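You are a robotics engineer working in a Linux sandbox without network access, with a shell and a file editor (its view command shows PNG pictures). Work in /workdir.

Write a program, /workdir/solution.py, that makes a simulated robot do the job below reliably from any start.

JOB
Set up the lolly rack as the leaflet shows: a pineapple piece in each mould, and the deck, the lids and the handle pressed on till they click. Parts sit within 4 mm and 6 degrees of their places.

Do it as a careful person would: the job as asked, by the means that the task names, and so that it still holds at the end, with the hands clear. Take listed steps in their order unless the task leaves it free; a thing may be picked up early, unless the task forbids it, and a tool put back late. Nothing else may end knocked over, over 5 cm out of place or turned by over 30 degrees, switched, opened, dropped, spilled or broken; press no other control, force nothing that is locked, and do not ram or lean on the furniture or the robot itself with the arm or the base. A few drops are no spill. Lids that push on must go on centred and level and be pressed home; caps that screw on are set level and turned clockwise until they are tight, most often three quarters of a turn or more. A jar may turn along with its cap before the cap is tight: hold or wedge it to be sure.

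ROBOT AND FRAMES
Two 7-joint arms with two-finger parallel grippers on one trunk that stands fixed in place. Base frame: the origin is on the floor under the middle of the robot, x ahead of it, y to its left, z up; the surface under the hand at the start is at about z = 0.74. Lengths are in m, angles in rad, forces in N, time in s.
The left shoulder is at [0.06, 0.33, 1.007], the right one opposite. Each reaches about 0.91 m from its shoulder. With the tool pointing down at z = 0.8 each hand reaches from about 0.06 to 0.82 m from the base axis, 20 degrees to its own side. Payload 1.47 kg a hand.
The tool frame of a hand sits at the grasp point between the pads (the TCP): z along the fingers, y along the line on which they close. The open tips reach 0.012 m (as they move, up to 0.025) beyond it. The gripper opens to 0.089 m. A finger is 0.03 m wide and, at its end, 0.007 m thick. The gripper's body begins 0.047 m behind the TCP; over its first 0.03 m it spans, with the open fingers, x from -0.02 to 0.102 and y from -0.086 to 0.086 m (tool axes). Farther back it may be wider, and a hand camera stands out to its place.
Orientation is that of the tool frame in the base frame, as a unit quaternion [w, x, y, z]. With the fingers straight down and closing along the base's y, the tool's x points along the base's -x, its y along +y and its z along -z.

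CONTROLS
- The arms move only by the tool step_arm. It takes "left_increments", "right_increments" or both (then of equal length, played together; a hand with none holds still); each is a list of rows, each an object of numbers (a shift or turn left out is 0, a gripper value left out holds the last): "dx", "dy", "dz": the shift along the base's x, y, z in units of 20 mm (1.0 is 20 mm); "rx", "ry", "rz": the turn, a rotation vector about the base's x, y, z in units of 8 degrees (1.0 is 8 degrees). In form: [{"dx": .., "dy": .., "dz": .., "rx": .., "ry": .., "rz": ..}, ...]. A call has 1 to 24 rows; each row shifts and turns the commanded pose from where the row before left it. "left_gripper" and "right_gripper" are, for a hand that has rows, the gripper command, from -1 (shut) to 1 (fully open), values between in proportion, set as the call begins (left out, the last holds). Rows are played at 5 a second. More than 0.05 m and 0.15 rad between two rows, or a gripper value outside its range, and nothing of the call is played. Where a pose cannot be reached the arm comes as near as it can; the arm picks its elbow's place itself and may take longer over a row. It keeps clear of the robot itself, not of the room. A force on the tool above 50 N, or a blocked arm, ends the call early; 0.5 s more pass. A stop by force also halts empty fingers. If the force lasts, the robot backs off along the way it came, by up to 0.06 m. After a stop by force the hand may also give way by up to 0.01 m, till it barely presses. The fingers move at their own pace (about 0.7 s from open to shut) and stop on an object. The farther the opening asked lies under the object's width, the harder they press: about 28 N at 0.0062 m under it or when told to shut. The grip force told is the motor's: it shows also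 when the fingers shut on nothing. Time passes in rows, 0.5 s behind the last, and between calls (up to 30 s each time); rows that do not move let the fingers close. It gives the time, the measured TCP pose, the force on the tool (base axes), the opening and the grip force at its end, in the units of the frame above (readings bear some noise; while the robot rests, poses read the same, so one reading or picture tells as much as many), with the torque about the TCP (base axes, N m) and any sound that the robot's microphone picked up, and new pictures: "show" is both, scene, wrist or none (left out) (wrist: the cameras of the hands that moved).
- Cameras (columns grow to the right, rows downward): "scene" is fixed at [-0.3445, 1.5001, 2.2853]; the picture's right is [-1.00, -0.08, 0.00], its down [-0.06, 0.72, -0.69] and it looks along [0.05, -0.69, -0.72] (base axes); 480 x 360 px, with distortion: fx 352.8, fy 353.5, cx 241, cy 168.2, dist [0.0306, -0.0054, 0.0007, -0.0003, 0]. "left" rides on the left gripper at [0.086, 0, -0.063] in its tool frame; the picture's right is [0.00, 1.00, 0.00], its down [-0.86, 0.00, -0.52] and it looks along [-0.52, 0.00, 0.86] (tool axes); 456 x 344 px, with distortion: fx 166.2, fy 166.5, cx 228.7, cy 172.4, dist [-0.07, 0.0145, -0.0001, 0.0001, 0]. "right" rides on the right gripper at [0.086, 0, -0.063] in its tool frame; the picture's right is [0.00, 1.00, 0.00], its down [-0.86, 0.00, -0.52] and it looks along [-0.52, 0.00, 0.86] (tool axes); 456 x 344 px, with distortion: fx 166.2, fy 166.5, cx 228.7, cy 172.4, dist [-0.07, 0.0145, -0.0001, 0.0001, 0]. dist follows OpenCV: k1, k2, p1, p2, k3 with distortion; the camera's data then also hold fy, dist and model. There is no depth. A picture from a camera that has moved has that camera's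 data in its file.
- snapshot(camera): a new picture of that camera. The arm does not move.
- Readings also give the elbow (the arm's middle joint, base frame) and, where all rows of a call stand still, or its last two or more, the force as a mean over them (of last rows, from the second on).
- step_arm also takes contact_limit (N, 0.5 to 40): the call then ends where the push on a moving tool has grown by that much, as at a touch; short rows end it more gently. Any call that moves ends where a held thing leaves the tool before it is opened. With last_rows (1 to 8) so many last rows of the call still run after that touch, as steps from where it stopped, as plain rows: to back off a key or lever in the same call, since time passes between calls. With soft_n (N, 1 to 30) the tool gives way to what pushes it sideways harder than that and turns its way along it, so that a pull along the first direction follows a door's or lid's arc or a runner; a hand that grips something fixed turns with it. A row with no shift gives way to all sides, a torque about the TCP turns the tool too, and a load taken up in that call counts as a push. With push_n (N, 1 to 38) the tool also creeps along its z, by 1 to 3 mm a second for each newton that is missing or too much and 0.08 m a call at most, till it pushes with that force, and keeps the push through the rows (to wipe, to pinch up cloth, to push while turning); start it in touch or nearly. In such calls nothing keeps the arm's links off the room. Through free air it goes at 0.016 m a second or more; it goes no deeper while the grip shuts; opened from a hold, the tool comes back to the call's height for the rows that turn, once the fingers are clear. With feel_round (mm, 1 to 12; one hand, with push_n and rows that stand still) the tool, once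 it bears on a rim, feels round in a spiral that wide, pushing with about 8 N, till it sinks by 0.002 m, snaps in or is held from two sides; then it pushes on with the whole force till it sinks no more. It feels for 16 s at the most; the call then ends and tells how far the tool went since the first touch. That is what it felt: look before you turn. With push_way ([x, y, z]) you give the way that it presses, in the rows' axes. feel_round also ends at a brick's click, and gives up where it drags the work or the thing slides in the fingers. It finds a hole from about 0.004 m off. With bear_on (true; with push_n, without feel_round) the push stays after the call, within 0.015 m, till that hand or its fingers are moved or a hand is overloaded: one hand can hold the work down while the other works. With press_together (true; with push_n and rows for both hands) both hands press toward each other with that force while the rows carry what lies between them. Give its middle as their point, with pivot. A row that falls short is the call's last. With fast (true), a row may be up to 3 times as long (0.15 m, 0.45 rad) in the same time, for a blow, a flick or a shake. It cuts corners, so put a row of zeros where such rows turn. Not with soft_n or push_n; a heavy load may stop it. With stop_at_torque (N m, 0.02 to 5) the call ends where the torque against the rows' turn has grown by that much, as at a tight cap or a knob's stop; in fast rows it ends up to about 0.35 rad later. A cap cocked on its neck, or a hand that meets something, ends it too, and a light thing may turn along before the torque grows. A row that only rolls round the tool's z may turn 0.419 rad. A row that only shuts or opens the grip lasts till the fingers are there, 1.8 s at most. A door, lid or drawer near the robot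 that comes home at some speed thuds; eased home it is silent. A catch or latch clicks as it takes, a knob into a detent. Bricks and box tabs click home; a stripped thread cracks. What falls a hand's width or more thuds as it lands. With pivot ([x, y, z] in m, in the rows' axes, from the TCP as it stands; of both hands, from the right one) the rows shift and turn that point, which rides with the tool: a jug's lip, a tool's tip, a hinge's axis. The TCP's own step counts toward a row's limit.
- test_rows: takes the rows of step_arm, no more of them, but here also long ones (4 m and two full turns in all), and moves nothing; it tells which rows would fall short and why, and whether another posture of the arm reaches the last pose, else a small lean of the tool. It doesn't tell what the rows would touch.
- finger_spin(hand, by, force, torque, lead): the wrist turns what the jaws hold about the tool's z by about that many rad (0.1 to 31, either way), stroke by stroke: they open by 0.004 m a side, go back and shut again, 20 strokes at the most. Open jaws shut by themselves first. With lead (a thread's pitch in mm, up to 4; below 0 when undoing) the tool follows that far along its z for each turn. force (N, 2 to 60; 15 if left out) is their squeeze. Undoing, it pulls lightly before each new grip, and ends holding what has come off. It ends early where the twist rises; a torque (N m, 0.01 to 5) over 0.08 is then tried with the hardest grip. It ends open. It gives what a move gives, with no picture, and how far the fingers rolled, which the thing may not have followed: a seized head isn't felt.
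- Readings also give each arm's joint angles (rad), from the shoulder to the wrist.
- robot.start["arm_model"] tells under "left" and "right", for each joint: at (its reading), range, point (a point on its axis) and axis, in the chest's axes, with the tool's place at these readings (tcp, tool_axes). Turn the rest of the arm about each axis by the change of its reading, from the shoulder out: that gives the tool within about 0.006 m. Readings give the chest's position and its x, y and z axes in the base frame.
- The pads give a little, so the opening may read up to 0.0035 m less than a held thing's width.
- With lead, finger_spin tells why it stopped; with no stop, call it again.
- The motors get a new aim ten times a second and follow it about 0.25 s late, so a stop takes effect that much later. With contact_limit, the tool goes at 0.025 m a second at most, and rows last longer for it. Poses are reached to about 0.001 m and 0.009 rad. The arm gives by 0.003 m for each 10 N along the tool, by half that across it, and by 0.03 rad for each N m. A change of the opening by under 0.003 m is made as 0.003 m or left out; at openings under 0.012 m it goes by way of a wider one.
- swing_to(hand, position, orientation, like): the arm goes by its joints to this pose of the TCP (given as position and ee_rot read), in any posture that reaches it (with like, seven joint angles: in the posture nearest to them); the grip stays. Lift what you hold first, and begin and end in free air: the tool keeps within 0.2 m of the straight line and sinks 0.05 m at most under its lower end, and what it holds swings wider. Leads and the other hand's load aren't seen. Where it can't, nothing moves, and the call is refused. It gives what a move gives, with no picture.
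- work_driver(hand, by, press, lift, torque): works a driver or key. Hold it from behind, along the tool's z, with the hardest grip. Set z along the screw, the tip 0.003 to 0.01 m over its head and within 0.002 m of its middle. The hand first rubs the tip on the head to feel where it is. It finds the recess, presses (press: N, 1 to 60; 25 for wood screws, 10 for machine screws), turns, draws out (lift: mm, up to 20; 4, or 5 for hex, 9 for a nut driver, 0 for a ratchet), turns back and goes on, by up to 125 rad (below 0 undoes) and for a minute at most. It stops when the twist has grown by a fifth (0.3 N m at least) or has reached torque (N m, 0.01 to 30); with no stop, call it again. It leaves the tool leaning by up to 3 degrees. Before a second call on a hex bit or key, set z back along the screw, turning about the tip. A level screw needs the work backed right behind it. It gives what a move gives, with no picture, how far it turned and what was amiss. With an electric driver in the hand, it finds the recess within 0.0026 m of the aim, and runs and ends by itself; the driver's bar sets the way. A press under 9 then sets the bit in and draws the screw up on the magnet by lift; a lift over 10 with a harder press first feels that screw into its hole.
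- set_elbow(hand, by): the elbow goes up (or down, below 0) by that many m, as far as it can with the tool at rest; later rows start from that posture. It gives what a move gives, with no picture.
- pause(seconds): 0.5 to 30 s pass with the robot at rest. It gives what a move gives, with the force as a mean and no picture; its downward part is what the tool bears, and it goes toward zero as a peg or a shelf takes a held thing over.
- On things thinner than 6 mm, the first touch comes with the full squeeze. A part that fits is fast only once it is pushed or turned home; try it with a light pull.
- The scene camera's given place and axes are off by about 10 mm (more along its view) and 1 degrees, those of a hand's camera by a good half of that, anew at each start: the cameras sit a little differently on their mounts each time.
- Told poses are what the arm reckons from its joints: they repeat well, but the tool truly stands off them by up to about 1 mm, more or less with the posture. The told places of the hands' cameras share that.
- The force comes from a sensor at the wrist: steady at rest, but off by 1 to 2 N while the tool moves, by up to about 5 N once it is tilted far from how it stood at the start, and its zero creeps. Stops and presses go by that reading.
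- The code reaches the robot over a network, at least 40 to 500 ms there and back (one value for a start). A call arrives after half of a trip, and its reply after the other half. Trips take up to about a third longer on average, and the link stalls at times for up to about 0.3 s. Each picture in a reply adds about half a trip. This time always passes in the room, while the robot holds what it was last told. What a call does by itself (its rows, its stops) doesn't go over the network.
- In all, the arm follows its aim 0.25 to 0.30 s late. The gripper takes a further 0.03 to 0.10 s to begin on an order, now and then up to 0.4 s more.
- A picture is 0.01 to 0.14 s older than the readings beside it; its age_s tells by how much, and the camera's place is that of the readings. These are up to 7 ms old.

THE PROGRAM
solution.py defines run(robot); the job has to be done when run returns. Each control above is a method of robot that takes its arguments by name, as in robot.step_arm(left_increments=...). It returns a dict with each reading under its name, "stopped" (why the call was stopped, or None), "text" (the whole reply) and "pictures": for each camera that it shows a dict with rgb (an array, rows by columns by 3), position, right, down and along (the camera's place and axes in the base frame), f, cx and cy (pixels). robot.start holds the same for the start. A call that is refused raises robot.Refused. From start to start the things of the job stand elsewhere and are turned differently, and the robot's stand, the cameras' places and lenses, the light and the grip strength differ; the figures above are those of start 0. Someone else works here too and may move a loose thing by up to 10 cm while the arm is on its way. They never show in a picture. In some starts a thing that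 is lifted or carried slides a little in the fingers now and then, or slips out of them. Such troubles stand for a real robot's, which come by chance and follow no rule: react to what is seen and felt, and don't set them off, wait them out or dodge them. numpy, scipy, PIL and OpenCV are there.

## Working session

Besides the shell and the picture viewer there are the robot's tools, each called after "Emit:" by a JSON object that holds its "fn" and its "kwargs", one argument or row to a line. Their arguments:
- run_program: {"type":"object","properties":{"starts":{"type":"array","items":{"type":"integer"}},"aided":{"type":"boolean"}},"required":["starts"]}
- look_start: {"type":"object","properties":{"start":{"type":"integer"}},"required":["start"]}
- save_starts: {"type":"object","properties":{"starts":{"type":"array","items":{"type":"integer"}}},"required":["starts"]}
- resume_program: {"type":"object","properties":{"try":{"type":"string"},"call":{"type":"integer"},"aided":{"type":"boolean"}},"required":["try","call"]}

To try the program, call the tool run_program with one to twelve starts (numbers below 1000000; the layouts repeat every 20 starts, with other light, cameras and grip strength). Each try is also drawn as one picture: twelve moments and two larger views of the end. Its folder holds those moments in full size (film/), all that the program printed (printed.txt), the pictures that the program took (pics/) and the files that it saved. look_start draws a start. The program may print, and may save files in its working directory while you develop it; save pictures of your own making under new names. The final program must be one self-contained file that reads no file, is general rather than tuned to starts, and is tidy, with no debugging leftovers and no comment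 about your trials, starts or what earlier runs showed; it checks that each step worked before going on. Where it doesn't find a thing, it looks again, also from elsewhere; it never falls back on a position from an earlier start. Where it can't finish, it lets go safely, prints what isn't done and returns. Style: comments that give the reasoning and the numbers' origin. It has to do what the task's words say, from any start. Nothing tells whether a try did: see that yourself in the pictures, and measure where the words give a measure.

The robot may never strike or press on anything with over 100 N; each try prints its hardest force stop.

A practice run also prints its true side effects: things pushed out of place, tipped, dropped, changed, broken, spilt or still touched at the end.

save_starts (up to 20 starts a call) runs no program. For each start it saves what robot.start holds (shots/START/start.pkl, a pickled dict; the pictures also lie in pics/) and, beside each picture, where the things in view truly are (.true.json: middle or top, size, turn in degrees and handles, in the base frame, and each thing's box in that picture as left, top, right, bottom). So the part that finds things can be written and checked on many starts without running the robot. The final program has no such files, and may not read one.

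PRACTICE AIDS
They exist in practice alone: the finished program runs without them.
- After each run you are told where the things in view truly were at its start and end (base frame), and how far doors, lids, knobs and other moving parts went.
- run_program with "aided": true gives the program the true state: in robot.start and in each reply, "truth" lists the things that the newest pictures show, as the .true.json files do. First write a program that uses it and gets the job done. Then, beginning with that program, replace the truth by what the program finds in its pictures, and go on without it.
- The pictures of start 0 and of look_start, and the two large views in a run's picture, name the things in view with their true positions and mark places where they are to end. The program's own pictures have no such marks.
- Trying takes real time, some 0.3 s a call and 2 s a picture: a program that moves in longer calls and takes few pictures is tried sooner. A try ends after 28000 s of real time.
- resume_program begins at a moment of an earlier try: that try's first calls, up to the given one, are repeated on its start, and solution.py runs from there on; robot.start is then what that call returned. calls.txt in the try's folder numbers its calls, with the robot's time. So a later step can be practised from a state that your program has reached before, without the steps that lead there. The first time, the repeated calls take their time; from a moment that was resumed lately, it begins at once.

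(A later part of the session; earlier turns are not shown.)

```bash
cd /workdir && ls && wc -l src/*
```

```text
__pycache__
build.sh
cal004.pkl
cam.py
ck.py
dev.py
e1.py
e2.py
e3.py
e4.py
ed.py
explib.py
lg.sh
lids.pkl
lv.py
m1.py
m2.py
m3.py
m4.py
m5.py
m6.py
m7.py
m8.py
mont.py
off.py
pics
runs
sf.py
sheet.py
shots
show.py
solution.py
src
src_bak4
start0
t1.py
t10.py
t11.py
t12.py
t13.py
t2.py
t3.py
t4.py
t5.py
t6.py
t7.py
t8.py
t9.py
tr.sh
v
x1.py
x2.py
x3.py
x4.py
xhead.py
  171 src/a_geom.py
  181 src/b_parts.py
  370 src/c_vision.py
  260 src/d_arm.py
  115 src/e_scene.py
  161 src/f_grasp.py
  163 src/g_find.py
  248 src/h_job.py
  113 src/y_dev.py
 1782 total
```

```bash
cd /workdir && cat src/a_geom.py src/b_parts.py
```

```text
from itertools import product

import numpy as np
import cv2
from scipy import ndimage
from scipy.spatial.transform import Rotation

MM = 0.001
X, Y, Z = np.eye(3)
DEG = np.pi / 180


def turn(vector):
    return Rotation.from_rotvec(vector).as_matrix()


def turn_of(matrix):
    return Rotation.from_matrix(matrix).as_rotvec()


def unit(v):
    return v / (np.linalg.norm(v, axis=-1, keepdims=True) + 1e-12)


def frame(place=(0, 0, 0), axes=None):
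    T = np.eye(4)
    T[:3, 3] = place
    if axes is not None:
        T[:3, :3] = axes
    return T


def level(x, y, z, yaw):
    return frame((x, y, z), turn(Z * yaw))


def inv(T):
    return frame(-T[:3, :3].T @ T[:3, 3], T[:3, :3].T)


def apply(T, points):
    return np.asarray(points) @ T[:3, :3].T + T[:3, 3]


def shifted(T, by):
    return frame(T[:3, 3] + by, T[:3, :3])


def yaw_of(T):
    return np.arctan2(T[1, 0], T[0, 0])


def tilt_of(T):
    return np.arccos(np.clip(T[2, 2], -1, 1))


def apart(A, B):
    """Distance and angle between two poses."""
    return np.linalg.norm(A[:3, 3] - B[:3, 3]), np.linalg.norm(turn_of(A[:3, :3] @ B[:3, :3].T))


HALF_TURN = frame(axes=np.diag([-1.0, -1.0, 1.0]))


def twin_nearest(T, to):
    """Every part looks the same after half a turn about its z; pick the twin nearest to a pose."""
    return T if T[:3, 0] @ to[:3, 0] + T[:3, 1] @ to[:3, 1] >= 0 else T @ HALF_TURN


def rounded(length, width, radius=0.0, at=(0, 0), along=(6, 4), arc=3):
    """Outline of a rounded rectangle, anticlockwise."""
    corners = []
    for k, (sx, sy) in enumerate([(1, 1), (-1, 1), (-1, -1), (1, -1)]):
        a = (k + np.linspace(0, 1, arc + 1 if radius else 1)) * np.pi / 2
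        middle = np.array([sx * (length / 2 - radius), sy * (width / 2 - radius)])
        corners.append(middle + radius * np.c_[np.cos(a), np.sin(a)])
    ring = []
    for k in range(4):
        ring += [corners[k], np.linspace(corners[k][-1], corners[(k + 1) % 4][0], along[k % 2] + 1)[1:-1]]
    return np.vstack(ring) + at


def circle(radius, at=(0, 0), n=10):
    a = np.arange(n) * 2 * np.pi / n
    return radius * np.c_[np.cos(a), np.sin(a)] + at


def divided(corners, n):
    corners = np.asarray(corners, float)
    return np.vstack([np.linspace(a, b, n, endpoint=False) for a, b in zip(corners, np.roll(corners, -1, 0))])


def raised(ring, height, plane='xy'):
    """A flat outline in mm as points in m, in one of a part's planes."""
    order = {'xy': [0, 1, 2], 'xz': [0, 2, 1], 'yz': [2, 0, 1]}[plane]
    return np.c_[ring, np.full(len(ring), height)][:, order] * MM


class Shape:
    """A part as convex solids and flat plates, with points and tangents along its edges."""

    def __init__(self):
        self.solids, self.faces = [], []
        self.points, self.tangents = np.zeros((0, 3)), np.zeros((0, 3))

    def edges(self, starts, ends):
        self.points = np.vstack([self.points, (starts + ends) / 2])
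        self.tangents = np.vstack([self.tangents, unit(ends - starts)])

    def ring(self, ring):
        self.edges(ring, np.roll(ring, -1, 0))

    def solid(self, bottom, top, steps=0):
        self.solids.append(np.vstack([bottom, top]))
        self.ring(bottom)
        self.ring(top)
        for k in range(steps):
            self.edges(bottom + (top - bottom) * k / steps, bottom + (top - bottom) * (k + 1) / steps)
        return self

    def plate(self, rings, low, high, plane='xy', slices=3):
        for height in np.linspace(low, high, slices):
            self.faces.append([raised(ring, height, plane) for ring in rings])
        for ring in self.faces[-1] + self.faces[-slices]:
            self.ring(ring)
        return self


def box(x, y, z, T=np.eye(4)):
    """A box from its spans in mm in the frame T, as (pose of its middle, half sizes)."""
    spans = np.sort(np.array([x, y, z], float), axis=1) * MM
    return T @ frame(spans.mean(1)), (spans[:, 1] - spans[:, 0]) / 2


def placed(T, boxes):
    return [(T @ pose, half) for pose, half in boxes]


def distance(points, boxes):
    """How far each point is from the nearest box; below 0 inside one."""
    nearest = np.full(points.shape[:-1], 1.0)
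    for pose, half in boxes:
        q = np.abs((points - pose[:3, 3]) @ pose[:3, :3]) - half
        outside = np.maximum(q, 0)
        inside = np.minimum(np.maximum(np.maximum(q[..., 0], q[..., 1]), q[..., 2]), 0)
        nearest = np.minimum(nearest, np.sqrt(np.einsum('...i,...i', outside, outside)) + inside)
    return nearest


def clearance(poses, boxes, obstacles, enough=0.03):
    """For each pose of a body made of boxes, the gap to the nearest obstacle, up to `enough` and
    below 0 where they overlap. Two boxes are apart if one of 15 axes separates them."""
    middles = np.reshape(poses, (-1, 1, 4, 4)) @ np.array([pose for pose, _ in boxes])
    halves = np.array([half for _, half in boxes])
    least = np.full(len(middles), enough)
    for pose, half in obstacles:
        offset = (middles[..., :3, 3] - pose[:3, 3]) @ pose[:3, :3]
        rough = np.linalg.norm(np.maximum(np.abs(offset) - half, 0), axis=-1) - np.linalg.norm(halves, axis=1)
        n, k = np.nonzero(rough < least[:, None])
        if len(n):
            own = middles[n, k, :3, :3].swapaxes(1, 2) @ pose[:3, :3]
            axes = np.hstack([np.broadcast_to(np.eye(3), own.shape), own] + [np.cross(own, e) for e in (X, Y, Z)])
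            length = np.linalg.norm(axes, axis=-1)
            gap = (np.abs(axes @ offset[n, k, :, None]) - np.abs(axes @ own.swapaxes(1, 2)) @ halves[k, :, None])
            gap = (gap[..., 0] - np.abs(axes) @ half - 1e-6) / (length + 1e-9)
            np.minimum.at(least, n, gap.max(1))
    return least


def lattice(x, y, z):
    return np.stack(np.meshgrid(x, y, z, indexing='ij'), -1).reshape(-1, 3)


# ------------------------------------------------------------------------------------------------
# The parts. Sizes are in mm, measured on calibrated close-ups of the set. In each part's frame x
# is its long way and z is up when it is in its place.
# ------------------------------------------------------------------------------------------------

TABLE = 0.74
TABLE_BOX = box((0, 2000), (-1500, 1500), (-100, 0), frame(Z * TABLE))
CELLS = [(68 * i, 36 * j) for j in (1, -1) for i in (-1, 0, 1)]
DECK_SEAT = 56 * MM             # top of the base's end walls
PEG_TOP = 64 * MM
MOULD_HEIGHT = 85 * MM
RIM_SEAT = 91 * MM              # a mould's rim over the table when it stands in the rack
HOLDER_TOP = 54 * MM
HANDLE_SEAT = 59 * MM           # the legs stand on the deck's plate, in sockets 12 mm deep


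class Part(Shape):
    """A shape with its colour, boxes that enclose it, and marks to search for it by: layers of
    (colour, height, points that have this colour, points that have not)."""

    def __init__(self, name, colour):
        super().__init__()
        self.name, self.colour, self.boxes, self.marks, self.grips = name, colour, [], [], []
        self.last_seen = None


def grid_mm(xs, ys):
    return np.array([(x, y) for x in xs for y in ys], float)


def make_deck():
    deck = Part('deck', 'yellow')
    holes = [rounded(51.4, 30, 8, cell, along=(4, 2), arc=2) for cell in CELLS]
    deck.plate([rounded(240, 130, 10, along=(20, 10))] + holes, 0, 3, slices=2)
    for ring, top in [(rounded(136, 8), 21)] + [(rounded(19, 21, 3, (x, 0), (1, 1)), 15) for x in (-109, 109)]:
        deck.solids.append(np.vstack([raised(ring, 3), raised(ring, top)]))
    deck.boxes = [box((-120, 120), (-65, 65), (0, 3)), box((-68, 68), (-4, 4), (3, 21))]
    deck.boxes += [box((99 * side, 119 * side), (-11, 11), (3, 15)) for side in (-1, 1)]
    deck.marks = [('yellow', 3, grid_mm((-108, -34, 34, 108), (-58, -36, 0, 36, 58)),
                   np.vstack([CELLS, grid_mm((-90, 0, 90), (-77, 77)), grid_mm((-132, 132), (-40, 40))]))]
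    return deck


def make_base():
    base = Part('base', 'blue')
    floor = rounded(240, 130, 10, along=(24, 12))
    base.solid(raised(floor, 0), raised(floor, 10))
    for side in (-1, 1):
        for y0, y1, low in [(-57.5, -35, 10), (35, 57.5, 10), (-57.5, 57.5, 39)]:
            ring = rounded(11.4, y1 - y0, at=(112 * side, (y0 + y1) / 2), along=(1, 3 if low == 10 else 12))
            base.solid(raised(ring, low), raised(ring, 54), steps=5 if low == 10 else 1)
        for y in (-46, 46):
            base.solids.append(np.vstack([raised(circle(2.5, (112 * side, y)), 54),
                                          raised(circle(1.5, (112 * side, y)), 64)]))
        base.boxes.append(box((106 * side, 118 * side), (-58, 58), (0, 60)))
    base.boxes.append(box((-120, 120), (-65, 65), (0, 10)))
    base.marks = [('blue', 10, grid_mm((-100, -50, 0, 50, 100), (-55, 0, 55)), grid_mm((-60, 0, 60), (-80, 80))),
                  ('blue', 54, grid_mm((-112, 112), (-50, -25, 0, 25, 50)), grid_mm((-135, 135), (-30, 30)))]
    return base


def make_mould():
    """Only the white rim of a clear mould shows well; the frame is in the rim's middle."""
    mould = Part('mould', 'rim')
    mould.ring(raised(rounded(52, 30, 7, along=(10, 5), arc=3), -1.5))
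    mould.boxes = [box((-27, 27), (-16, 16), (-85, 0))]
    mould.marks = [('rim', 0, rounded(52, 30, 7, along=(5, 2), arc=1),
                    np.vstack([rounded(40, 18, along=(3, 1)), rounded(64, 42, along=(3, 2))]))]
    return mould


def make_piece():
    piece = Part('pineapple piece', 'yellow')
    ring = rounded(24, 12, along=(6, 4))
    piece.solid(raised(ring, 0), raised(ring, 16), steps=3)
    piece.boxes = [box((-12, 12), (-7, 7), (0, 16))]
    piece.marks = [('yellow', 14, grid_mm((-9, -3, 3, 9), (-3, 3)), rounded(46, 36, 14, along=(2, 1), arc=2))]
    return piece


def make_lid():
    """The frame is in the plate's underside, where the lid rests on a mould's rim."""
    lid = Part('lid', 'green')
    plate = rounded(58, 36, 9, along=(10, 5), arc=4)
    lid.solid(raised(plate, 0), raised(plate, 3))
    lid.solid(raised(rounded(45, 24, 5), -6), raised(rounded(49, 27, 6), 0))
    a = np.linspace(np.pi, 2 * np.pi, 7)
    side = np.linspace(-6, -46, 11)[:-1]
    stick = np.vstack([np.c_[np.full(10, -6), side], np.c_[6 * np.cos(a), 6 * np.sin(a) - 46],
                       np.c_[np.full(10, 6), side[::-1]]])
    lid.solid(raised(stick, -1.2, 'xz'), raised(stick, 1.2, 'xz'))
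    half = [(8, 3), (9.5, 13), (14, 24), (7.5, 22), (9, 32), (3.5, 27)]
    lid.plate([divided(half + [(0, 37)] + [(-x, z) for x, z in half[::-1]], 2)], -5, 5, 'xz', slices=6)
    lid.boxes = [box((-29, 29), (-10, 10), (0, 3)), box((-22, 22), (-18, 18), (0, 3)),
                 box((-26.5, 26.5), (-15.5, 15.5), (0, 3)), box((-23, 23), (-12.5, 12.5), (-6, 0)),
                 box((-6, 6), (-1.3, 1.3), (-52, -6)), box((-9.5, 9.5), (-5, 5), (3, 35)),
                 box((-13, 13), (-5, 5), (16, 25))]
    return lid


def make_handle():
    """The frame is midway between the tips of the legs."""
    handle = Part('handle', 'red')
    a = np.linspace(0, np.pi / 2, 5)
    for side in (-1, 1):
        rails = []
        for out in (-3.6, 3.6):
            path = np.vstack([np.c_[np.full(9, 109 + out), np.linspace(0, 76, 10)[:-1]],
                              np.c_[90 + (19 + out) * np.cos(a), 76 + (19 + out) * np.sin(a)],
                              np.c_[np.linspace(90, 39, 7)[1:], np.full(6, 95 + out)]]) * (side, 1)
            rails += [raised(path, y, 'xz') for y in (-4.9, 4.9)]
        for rail in rails:
            handle.edges(rail[:-1], rail[1:])
        handle.solids += [np.vstack([rail[k:k + 2] for rail in rails]) for k in range(len(rails[0]) - 1)]
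        handle.boxes += [box((105 * side, 113 * side), (-5, 5), (0, 86)),
                         box((96 * side, 109 * side), (-5, 5), (82, 97))]
    sleeve = rounded(78, 15, along=(10, 2))
    handle.solid(raised(sleeve, 88), raised(sleeve, 101), steps=2)
    handle.boxes += [box((-98, 98), (-5, 5), (91, 99)), box((-39, 39), (-7.5, 7.5), (88, 101))]
    handle.marks = [('red', 96, grid_mm(range(-100, 101, 20), (0,)), grid_mm((-70, 0, 70), (-25, 25)))]
    return handle


def make_holder():
    """The two slotted bars in which lids stand and the two blocks in which the handle stands."""
    holder = Part('holder', 'wood')
    for side in (-1, 1):
        bar = rounded(234, 28, at=(0, 45 * side), along=(20, 3))
        block = rounded(25, 25, at=(110 * side, 125), along=(3, 3))
        holder.solid(raised(bar, 4), raised(bar, 54), steps=4).solid(raised(block, 4), raised(block, 27), steps=2)
        holder.boxes += [box((-117, 117), (31 * side, 59 * side), (0, 54)),
                         box((97 * side, 123 * side), (112, 138), (0, 27))]
    holder.boxes.append(box((-135, 135), (-92, 152), (-10, 4)))
    along = (-110, -41, 0, 41, 110)
    holder.marks = [('wood', 54, grid_mm(along, (-53, -37, 37, 53)),
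                     np.vstack([grid_mm(along, (-85, 0, 85)), grid_mm((-135, 135), (-45, 45))])),
                    ('wood', 27, grid_mm((-118, -102, 102, 118), (125,)), grid_mm((-60, 60), (125,)))]
    return holder


def make_leaflet():
    """An A3 sheet that leans back by 30 degrees on a prop; it is known by its coloured drawings."""
    leaflet = Part('leaflet', None)
    lean = frame((0, 0, 0.0045), turn(-X * 30 * DEG))
    leaflet.boxes = [box((-212, 212), (0, 5), (0, 303), lean), box((-212, 212), (75, 170), (0, 125))]
    drawings = [('blue', 185, (-175, -150, -125), (-200, -102)), ('blue', 165, (-70, -51, -30), (0, 102)),
                ('yellow', 211, (-70, -51, -30), (-102, 0)), ('green', 86, (-165, -154, 35, 60), (-102, 0)),
                ('green', 79, (127, 152, 176), (95, 205)), ('green', 51, (127, 152, 176), (95, 205)),
                ('yellow', 90, (115, 140, 165, 190), (95,)), ('yellow', 42, (115, 140, 165, 190), (0,)),
                ('blue', 55, (12, 80, 90), (-5, 102))]
    for colour, up, on, off in drawings:
        _, back, height = apply(lean, Z * up * MM) / MM
        leaflet.marks.append((colour, height, grid_mm(on, (back,)), grid_mm(off, (back,))))
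    return leaflet


DECK, BASE, MOULD, PIECE = make_deck(), make_base(), make_mould(), make_piece()
LID, HANDLE, HOLDER, LEAFLET = make_lid(), make_handle(), make_holder(), make_leaflet()

OPEN = 0.0888


def tip_reach(gap):
    """The fingers swing on 55 mm links, so their tips lie 12 mm (open) to 25 mm past the TCP."""
    return np.sqrt(0.055 ** 2 - (gap / 2 - 0.009) ** 2) - 0.030


def gripper_boxes(gap):
    """The gripper in its tool frame: fingers and links first, then palm, body and camera."""
    pad, tip = gap / 2 / MM, tip_reach(gap) / MM
    boxes = []
    for s in (-1, 1):
        boxes += [box((-16, 16), (s * pad, s * (pad + 7)), (tip - 9, tip)),
                  box((-16, 16), (s * pad, s * (pad + 13)), (tip - 40, tip - 9)),
                  box((-15, 15), (s * (pad + 2), s * (pad + 24)), (tip - 54, tip - 35)),
                  box((-15, 15), (s * (pad + 4), s * (pad + 36)), (tip - 72, tip - 48)),
                  box((-15, 15), (s * 20, s * max(60, pad + 41)), (-100, tip - 68))]
    return boxes + [box((-20, 27), (-54, 54), (-80, -47)), box((-38, 38), (-52, 52), (-290, -72)),
                    box((68, 102), (-24, 24), (-100, -47))]
```

```bash
cd /workdir && cat src/c_vision.py
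```

```text
# ------------------------------------------------------------------------------------------------
# Seeing
# ------------------------------------------------------------------------------------------------

# Mixes of red, green and blue that are about 0 on grey and high on the part, to locate edges by.
CONTRAST = {'yellow': (.5, .5, -1), 'green': (-.5, 1, -.5), 'blue': (-.5, -.5, 1), 'red': (1, -1.3, .3),
            'wood': (1, 0, -1), 'rim': (0, 0, 1)}


def sample(image, pixels, outside=0):
    """Interpolated values of an image at any array of pixel positions."""
    flat = np.ascontiguousarray(pixels.reshape(-1, 2), np.float32)
    rows = np.resize(flat, (len(flat) // 1024 + 1, 1024, 2))
    values = cv2.remap(image, rows, None, cv2.INTER_LINEAR, borderValue=outside)
    return values.ravel()[:len(flat)].reshape(pixels.shape[:-1])


def ramp(value, low, high):
    return np.clip((value - low) / (high - low), 0, 1)


class View:
    """One picture of a hand's camera, with what the robot and the known things hide in it."""
    ray_tables = {}

    def __init__(self, picture, hand, robot_boxes):
        self.hand, self.tool, self.robot_boxes = hand, hand.pose, robot_boxes
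        u, _, v = np.linalg.svd(np.c_[picture['right'], picture['down'], picture['along']])
        self.told = frame(picture['position'], u @ v)
        self.focal = np.array([picture['f'], picture.get('fy', picture['f'])])
        self.centre = np.array([picture['cx'], picture['cy']]) - 0.5      # told from the pixels' corners
        self.dist = np.array(picture.get('dist', np.zeros(5)), float)
        rgb = np.asarray(picture['rgb'], np.float32)
        self.height, self.width = rgb.shape[:2]
        # The table is grey and fills most of the view, so its pixels tell the colour cast.
        few = rgb[::4, ::4].reshape(-1, 3)
        grey = few[(np.ptp(few, axis=1) < 0.2 * few.max(1)) & (few.min(1) > 70) & (few.max(1) < 235)]
        cast = np.median(grey / grey.mean(1, keepdims=True), axis=0) if len(grey) > 200 else 1
        self.rgb = (rgb / cast).astype(np.float32)
        self.maps, self.depth = {}, None

    @property
    def pose(self):
        return self.told @ self.hand.mount_fix

    def project(self, points, pose=None):
        pose = self.pose if pose is None else pose
        q = (points - pose[:3, 3]) @ pose[:3, :3]
        ahead = np.maximum(q[..., 2], 0.4 * np.hypot(q[..., 0], q[..., 1]) + 1e-6)
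        x, y = q[..., 0] / ahead, q[..., 1] / ahead
        k1, k2, p1, p2, k3 = self.dist
        r2 = x * x + y * y
        radial = 1 + r2 * (k1 + r2 * (k2 + r2 * k3))
        return np.stack([x * radial + 2 * p1 * x * y + p2 * (r2 + 2 * x * x),
                         y * radial + 2 * p2 * x * y + p1 * (r2 + 2 * y * y)], -1) * self.focal + self.centre

    def rays(self):
        key = (self.width, *self.focal, *self.centre, *self.dist)
        if key not in self.ray_tables:
            pixels = np.dstack(np.meshgrid(np.arange(self.width), np.arange(self.height))).astype(float)
            flat = cv2.undistortPoints(((pixels - self.centre) / self.focal).reshape(-1, 1, 2), np.eye(3), self.dist)
            self.ray_tables[key] = unit(np.c_[flat[:, 0], np.ones(len(flat))]).astype(np.float32)
        return self.ray_tables[key]

    def hide(self, boxes=()):
        """Note for each pixel how far off the first box is, the robot's own included."""
        rays, depth = self.rays(), np.full(self.width * self.height, 9, np.float32)
        for pose, half in self.robot_boxes + list(boxes):
            local = inv(pose) @ self.pose
            start, size = local[:3, 3], np.linalg.norm(half)
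            if (np.abs(start) < half + 0.004).all():
                continue
            # Only rays that meet the ball around the box can meet the box.
            along = rays @ (-local[:3, :3].T @ start).astype(np.float32)
            some = np.flatnonzero(along > np.sqrt(start @ start - size ** 2) if start @ start > size ** 2 else along < 9)
            slope = 1 / (local[:3, :3] @ rays[some].T + 1e-9)
            a, b = (-half - start)[:, None] * slope, (half - start)[:, None] * slope
            enter, leave = np.minimum(a, b).max(0), np.maximum(a, b).min(0)
            depth[some] = np.minimum(depth[some], np.where((enter < leave) & (enter > 0), enter, 9))
        self.depth = cv2.erode(depth.reshape(self.height, self.width), np.ones((5, 5), np.uint8))
        self.depth[:2] = self.depth[-2:] = self.depth[:, :2] = self.depth[:, -2:] = 0
        return self

    def sees(self, points, pixels=None, slack=0.004):
        pixels = self.project(points) if pixels is None else pixels
        return np.linalg.norm(points - self.pose[:3, 3], axis=-1) < sample(self.depth, np.round(pixels)) + slack

    def colour(self, name):
        """How surely each pixel has this colour, 0 to 1. Ratios make it independent of the light;
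        the ramps lie midway between the parts' colours and those of table, trays and wood."""
        if name not in self.maps:
            r, g, b = cv2.split(cv2.GaussianBlur(self.rgb, (0, 0), 0.5))
            hue = (g - b) / np.maximum(r - b, 1)                # red 0.1, wood 0.55, yellow 0.8
            if name == 'green':
                share = ramp((g - np.maximum(r, b)) / (g + 25), 0.07, 0.19)
            elif name == 'blue':
                share = ramp((b - np.maximum(r, 0.8 * g)) / (b + 25), 0.13, 0.25)
            elif name == 'yellow':
                share = ramp((np.minimum(r, g) - b) / (r + 25), 0.2, 0.34) * ramp(hue, 0.58, 0.66) * ramp(r - 0.8 * g, 0, 10)
            elif name == 'red':
                share = ramp((r - g) / (r + 25), 0.22, 0.38) * ramp(-hue, -0.42, -0.3)
            elif name == 'wood':
                share = ramp((r - b) / (r + 25), 0.1, 0.22) * ramp(hue, 0.3, 0.4) * ramp(-hue, -0.74, -0.66)
            else:
                pale = np.minimum(np.minimum(r, g), b)
                around = cv2.morphologyEx(pale, cv2.MORPH_OPEN, cv2.getStructuringElement(cv2.MORPH_ELLIPSE, (9, 9)))
                share = ramp((pale - around) / (pale + 25), 0.04, 0.14) * ramp(pale, 90, 130)
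            self.maps[name] = share.astype(np.float32)
        return self.maps[name]

    def contrast(self, name):
        if (name, 'edge') not in self.maps:
            self.maps[name, 'edge'] = self.rgb @ np.array(CONTRAST[name], np.float32)
        return self.maps[name, 'edge']

    def silhouette(self, part, T, fine=1):
        """The part's mask, `fine` times finer than the picture, and the pixel of its corner."""
        solids = [self.project(apply(T, solid)) for solid in part.solids]
        faces = [[self.project(apply(T, ring)) for ring in face] for face in part.faces]
        every = np.vstack(solids + [face[0] for face in faces])
        size = np.array([self.width, self.height])
        corner = np.clip(np.floor(every.min(0)) - 4, 0, size - 1).astype(int)
        span = np.clip(np.ceil(every.max(0)) + 5, 1, size).astype(int) - corner
        mask = np.zeros(np.maximum(span[::-1], 1) * fine, np.uint8)

        def sixteenths(pixels):
            return np.round((pixels - corner + 0.5) * fine * 16 - 8).astype(np.int32)
        for solid in solids:
            cv2.fillConvexPoly(mask, cv2.convexHull(sixteenths(solid)), 1, shift=4)
        for face in faces:
            cv2.fillPoly(mask, [sixteenths(ring) for ring in face], 1, shift=4)
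        return mask, corner

    def outline(self, part, T):
        """Those edge points of the part that show as its outline: indices, pixels, outward normals."""
        points = apply(T, part.points)
        pixels = self.project(points)
        along = unit(self.project(points + 1e-4 * part.tangents @ T[:3, :3].T) - pixels)
        normals = along[:, ::-1] * (1, -1)
        shown = self.sees(points, pixels)
        if part.solids and shown.any():
            mask, corner = self.silhouette(part, T, 4)

            def inside(step):
                return sample(mask, np.round((pixels + step * normals - corner + 0.5) * 4 - 0.5)).astype(int)
            outward = inside(-0.4) - inside(0.4)
            normals = normals * outward[:, None]
            shown &= (outward != 0) & (inside(2) == 0) & (inside(-1.2) == 1)
        return np.flatnonzero(shown), pixels[shown], normals[shown]

    def edges(self, part, T, reach):
        """Look across the expected outline for the real one. Gives the points' indices, the
        pixels found, the normals, and how many points should have shown."""
        index, pixels, normals = self.outline(part, T)
        # Close by, a pixel is finer than the shapes are known, so all is measured in larger steps.
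        zoom = np.maximum(1, 0.19 / np.linalg.norm(apply(T, part.points[index]) - self.pose[:3, 3], axis=1))[:, None]
        normals = normals * zoom
        steps = np.arange(-reach - 3, reach + 3.01, 0.5)
        across = pixels[:, None] + steps[:, None] * normals[:, None]
        profile, share = sample(self.contrast(part.colour), across), sample(self.colour(part.colour), across)
        if part.colour == 'rim':
            strength = profile[:, 5:-5] - (profile[:, :-10] + profile[:, 10:]) / 2
            likely = (share[:, 5:-5] > 0.4) | (zoom > 1.2)
        else:
            strength = profile[:, 3:-7] - profile[:, 7:-3]
            likely = (np.maximum(share[:, 1:-9], share[:, 3:-7]) > 0.5) & (share[:, 10:] < 0.5)
        steps = steps[5:-5]
        before, peak, after = strength[:, :-2], strength[:, 1:-1], strength[:, 2:]
        score = peak * np.exp(-0.5 * (steps[1:-1] / reach) ** 2)
        score *= likely[:, 1:-1] & (peak >= before) & (peak >= after) & (peak > 6)
        rows, best = np.arange(len(index)), score.argmax(1)
        a, b, c = before[rows, best], peak[rows, best], after[rows, best]
        offset = steps[1:-1][best] + 0.25 * (a - c) / np.minimum(a - 2 * b + c, -1e-3)
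        found = score[rows, best] > 0
        return index[found], (pixels + offset[:, None] * normals)[found], (normals / zoom ** 2)[found], len(index)


def small_move(x):
    return frame(x[:3], turn(x[3:6]))


def spread(x, y, z, rx, ry, rz):
    """How far a pose may be off along (mm) and about (degrees) its own axes."""
    return np.array([x * MM, y * MM, z * MM, rx * DEG, ry * DEG, rz * DEG])


ANY = spread(20, 20, 20, 20, 20, 20)
RESTING = spread(20, 20, 1, 0.3, 0.3, 15)
MOUNT = spread(7, 7, 10, 0.7, 0.7, 0.7)       # as the robot's data sheet gives it


class Fit:
    """A part's pose, the share of its expected outline that was found there, and the count."""

    def __init__(self, pose, support, count):
        self.pose, self.support, self.count = pose, support, count

    def good(self, support=0.6, count=20):
        return self.support >= support and self.count >= count


def fit_together(views, items, reaches=(6, 4, 3, 2, 2), calibrate=None):
    """Move each (part, pose, spread) till its outline lies on the edges in the views. With
    `calibrate`, the true mount of that hand's camera is found along with the poses."""
    sigma = np.concatenate([item[2] for item in items] + [MOUNT] * bool(calibrate))
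    x = np.zeros(len(sigma))
    if calibrate:
        x[-6:] = np.r_[calibrate.mount_fix[:3, 3], turn_of(calibrate.mount_fix[:3, :3])]

    def pose(k):
        return items[k][1] @ small_move(x[6 * k:6 * k + 6])

    def misses(k, view, index, pixels, normals):
        points = apply(pose(k), items[k][0].points[index])
        return ((view.project(points) - pixels) * normals).sum(1)

    for reach in reaches:
        found = [(k, view, view.edges(items[k][0], pose(k), reach)) for k in range(len(items)) for view in views]
        tolerated = max(0.35, reach / 4)
        for _ in range(3):
            normal, pull = np.diag(1 / sigma ** 2), -x / sigma ** 2
            for k, view, (index, pixels, normals, _) in found:
                if not len(index):
                    continue
                miss, points = misses(k, view, index, pixels, normals), items[k][0].points[index]
                world = apply(pose(k), points)
                # Change of each miss with a shift of its point along the base's axes.
                slope = np.stack([((view.project(world + 1e-5 * axis) - pixels) * normals).sum(1) - miss
                                  for axis in (X, Y, Z)], 1) / 1e-5
                jacobian = np.zeros((len(miss), len(x)))
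                own = slope @ pose(k)[:3, :3]
                jacobian[:, 6 * k:6 * k + 6] = np.c_[slope @ items[k][1][:3, :3], np.cross(points, own)]
                if calibrate:
                    seen = slope @ view.pose[:3, :3]
                    jacobian[:, -6:] = -np.c_[seen, np.cross(apply(inv(view.pose), world), seen)]
                # Neighbouring edge points err alike, so each counts as if it were 1 px unsure.
                weight = 1 / (1 + (miss / tolerated) ** 2)
                normal += jacobian.T @ (jacobian * weight[:, None])
                pull -= jacobian.T @ (miss * weight)
            x += np.linalg.solve(normal, pull)
            if calibrate:
                calibrate.mount_fix = small_move(x[-6:])
    hits, expected = np.zeros((2, len(items)))
    for k, view, (index, pixels, normals, shown) in found:
        hits[k] += (np.abs(misses(k, view, index, pixels, normals)) < 1).sum()
        expected[k] += shown
    return [Fit(pose(k), hits[k] / max(expected[k], 1), int(hits[k])) for k in range(len(items))]


def fit(views, part, T, unsure=RESTING, reaches=(6, 4, 3, 2, 2)):
    return fit_together(views, [(part, T, unsure)], reaches)[0]


WORKSPACE = ((0.15, 1.05), (-0.65, 0.9))


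def search(views, part, z, area=WORKSPACE, cell=0.003, yaws=np.arange(-180, 0, 6), least=0.45, most=1, spacing=0.03):
    """Level poses of a part at height z, best first: its marks are slid over maps of the table
    that hold, for each colour and height, how well the views agree on that colour there."""
    margin = int(max(np.linalg.norm(np.vstack(m[2:]), axis=1).max() for m in part.marks) * MM / cell) + 2
    xs, ys = (np.arange(low - margin * cell, high + margin * cell, cell) for low, high in area)
    layers = []
    for colour, height, on, off in part.marks:
        points = lattice(xs, ys, [z + height * MM])
        total, count = np.zeros((2, len(points)), np.float32)
        for view in views:
            pixels = view.project(points)
            seen = view.sees(points, pixels)
            total += seen * sample(view.colour(colour), pixels)
            count += seen
        layer = (total / np.maximum(count, 1)).reshape(len(xs), len(ys))
        if colour == 'rim':
            layer = cv2.dilate(layer, np.ones((3, 3), np.uint8))
        layers.append(cv2.GaussianBlur(layer, (0, 0), 0.7))
    shape = len(xs) - 2 * margin, len(ys) - 2 * margin
    best, best_yaw = np.full(shape, -1, np.float32), np.zeros(shape)
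    counts = [sum(len(mark[k]) for mark in part.marks) for k in (2, 3)]
    for yaw in yaws * DEG:
        score = np.zeros(shape, np.float32)
        for layer, (_, _, on, off) in zip(layers, part.marks):
            for points, weight in ((on, 1 / counts[0]), (off, -1 / counts[1])):
                for i, j in np.round(points @ turn(Z * yaw)[:2, :2].T * MM / cell).astype(int) + margin:
                    score += np.float32(weight) * layer[i:i + shape[0], j:j + shape[1]]
        best_yaw[score > best] = yaw
        best = np.maximum(best, score)
    poses = []
    while len(poses) < most and best.max() > least:
        i, j = np.unravel_index(best.argmax(), shape)
        poses.append(level(xs[i + margin], ys[j + margin], z, best_yaw[i, j]))
        cv2.circle(best, (int(j), int(i)), int(spacing / cell), -1, -1)
    return poses


def around(T, radius):
    return tuple((T[k, 3] - radius, T[k, 3] + radius) for k in (0, 1))


def hull(views, colour, low, high, cell, grow=0):
    """Which cells of a block of space have the colour in every view that sees them, two at least."""
    spans = [np.arange(a, b, cell) for a, b in zip(low, high)]
    points = lattice(*spans)
    alive, count = np.arange(len(points)), np.zeros(len(points), int)
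    for view in views:
        pixels = view.project(points[alive])
        share = cv2.dilate(view.colour(colour), np.ones((2 * grow + 1,) * 2, np.uint8))
        seen = view.sees(points[alive], pixels, slack=0)
        count[alive] += seen
        alive = alive[~seen | (sample(share, pixels) > 0.3)]
    filled = np.zeros(len(points), bool)
    filled[alive] = count[alive] >= max(2, len(views) // 3)
    return filled.reshape([len(span) for span in spans])


def clumps(views, colour, area, known=(), least=12, top=0.1):
    """The middles of the lumps of a colour that the known boxes do not account for, largest first."""
    low, cell = np.array([area[0][0], area[1][0], TABLE + 0.004]), 0.005
    filled = hull(views, colour, low, (area[0][1], area[1][1], TABLE + top), cell, grow=1)
    cells = np.argwhere(filled)
    filled[tuple(cells[distance(low + cells * cell, known) < 0.012].T)] = False
    labels, count = ndimage.label(ndimage.binary_dilation(filled))
    groups = sorted((np.argwhere(filled & (labels == k + 1)) for k in range(count)), key=len, reverse=True)
    return [low + cell * group.mean(0) for group in groups if len(group) >= least]


def locate(views, part, point, solid=(), taken=(), tries=6):
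    """The pose of a part that lies anyhow near a point. Random poses are bred till the part's edges
    lie within the space that has its colour; the best few are then fitted to the pictures."""
    size = np.linalg.norm(part.points, axis=1).max()
    cell, low = size / 26, point - 1.5 * size
    filled = hull(views, part.colour, low, point + 1.5 * size, cell)
    cells = low + cell * np.argwhere(filled)
    free = (distance(cells, list(solid) + [TABLE_BOX]) > -0.001) & (distance(cells, taken) > 0.001)
    filled[filled] = free
    seeds = cells[free & (np.linalg.norm(cells - point, axis=1) < 0.6 * size)]
    if len(seeds) < 10:
        return Fit(frame(point), 0, 0)
    outside = np.minimum(ndimage.distance_transform_edt(~filled), 5)
    chance = np.random.default_rng(len(seeds))
    body = chance.permutation(part.points)
    picks = [0]
    for _ in range(47):             # 48 edge points, each as far as can be from those before
        picks.append(np.linalg.norm(body[:, None] - body[picks], axis=-1).min(1).argmax())
    middle = body.mean(0)

    def misfit(places, turns):
        index = ((body[picks] - middle) @ turns.as_matrix().swapaxes(1, 2) + places[:, None] - low) / cell
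        return ndimage.map_coordinates(outside, index.transpose(2, 0, 1), order=1, cval=5).mean(1)

    places, turns = chance.choice(seeds, 6000), Rotation.from_quat(chance.normal(size=(6000, 4)))
    cost = misfit(places, turns)
    for k in range(50):
        if k in (0, 10, 25):
            keep = np.argsort(cost)[:len(cost) // 4]
            places, turns, cost = places[keep], turns[keep], cost[keep]
        step = chance.normal(size=(len(cost), 6)) * 0.25 * 0.95 ** k
        new_places, new_turns = places + step[:, :3] * size / 4, Rotation.from_rotvec(step[:, 3:]) * turns
        new_cost = misfit(new_places, new_turns)
        better = (new_cost < cost)[:, None]
        places, cost = np.where(better, new_places, places), np.minimum(cost, new_cost)
        turns = Rotation.from_quat(np.where(better, new_turns.as_quat(), turns.as_quat()))
    poses = []
    for k in np.argsort(cost):
        T = frame(places[k], turns[k].as_matrix()) @ frame(-middle)
        gaps = np.array([apart(twin_nearest(T, other), other) for other in poses]).reshape(-1, 2)
        if len(poses) < tries and (gaps / (0.008, 25 * DEG)).max(1).min(initial=2) > 1:
            poses.append(T)
    fits = [fit(views, part, T, ANY, (5, 3, 2)) for T in poses]
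    return fit(views, part, max(fits, key=lambda f: f.support * f.count).pose, ANY, (3, 2, 2))
```

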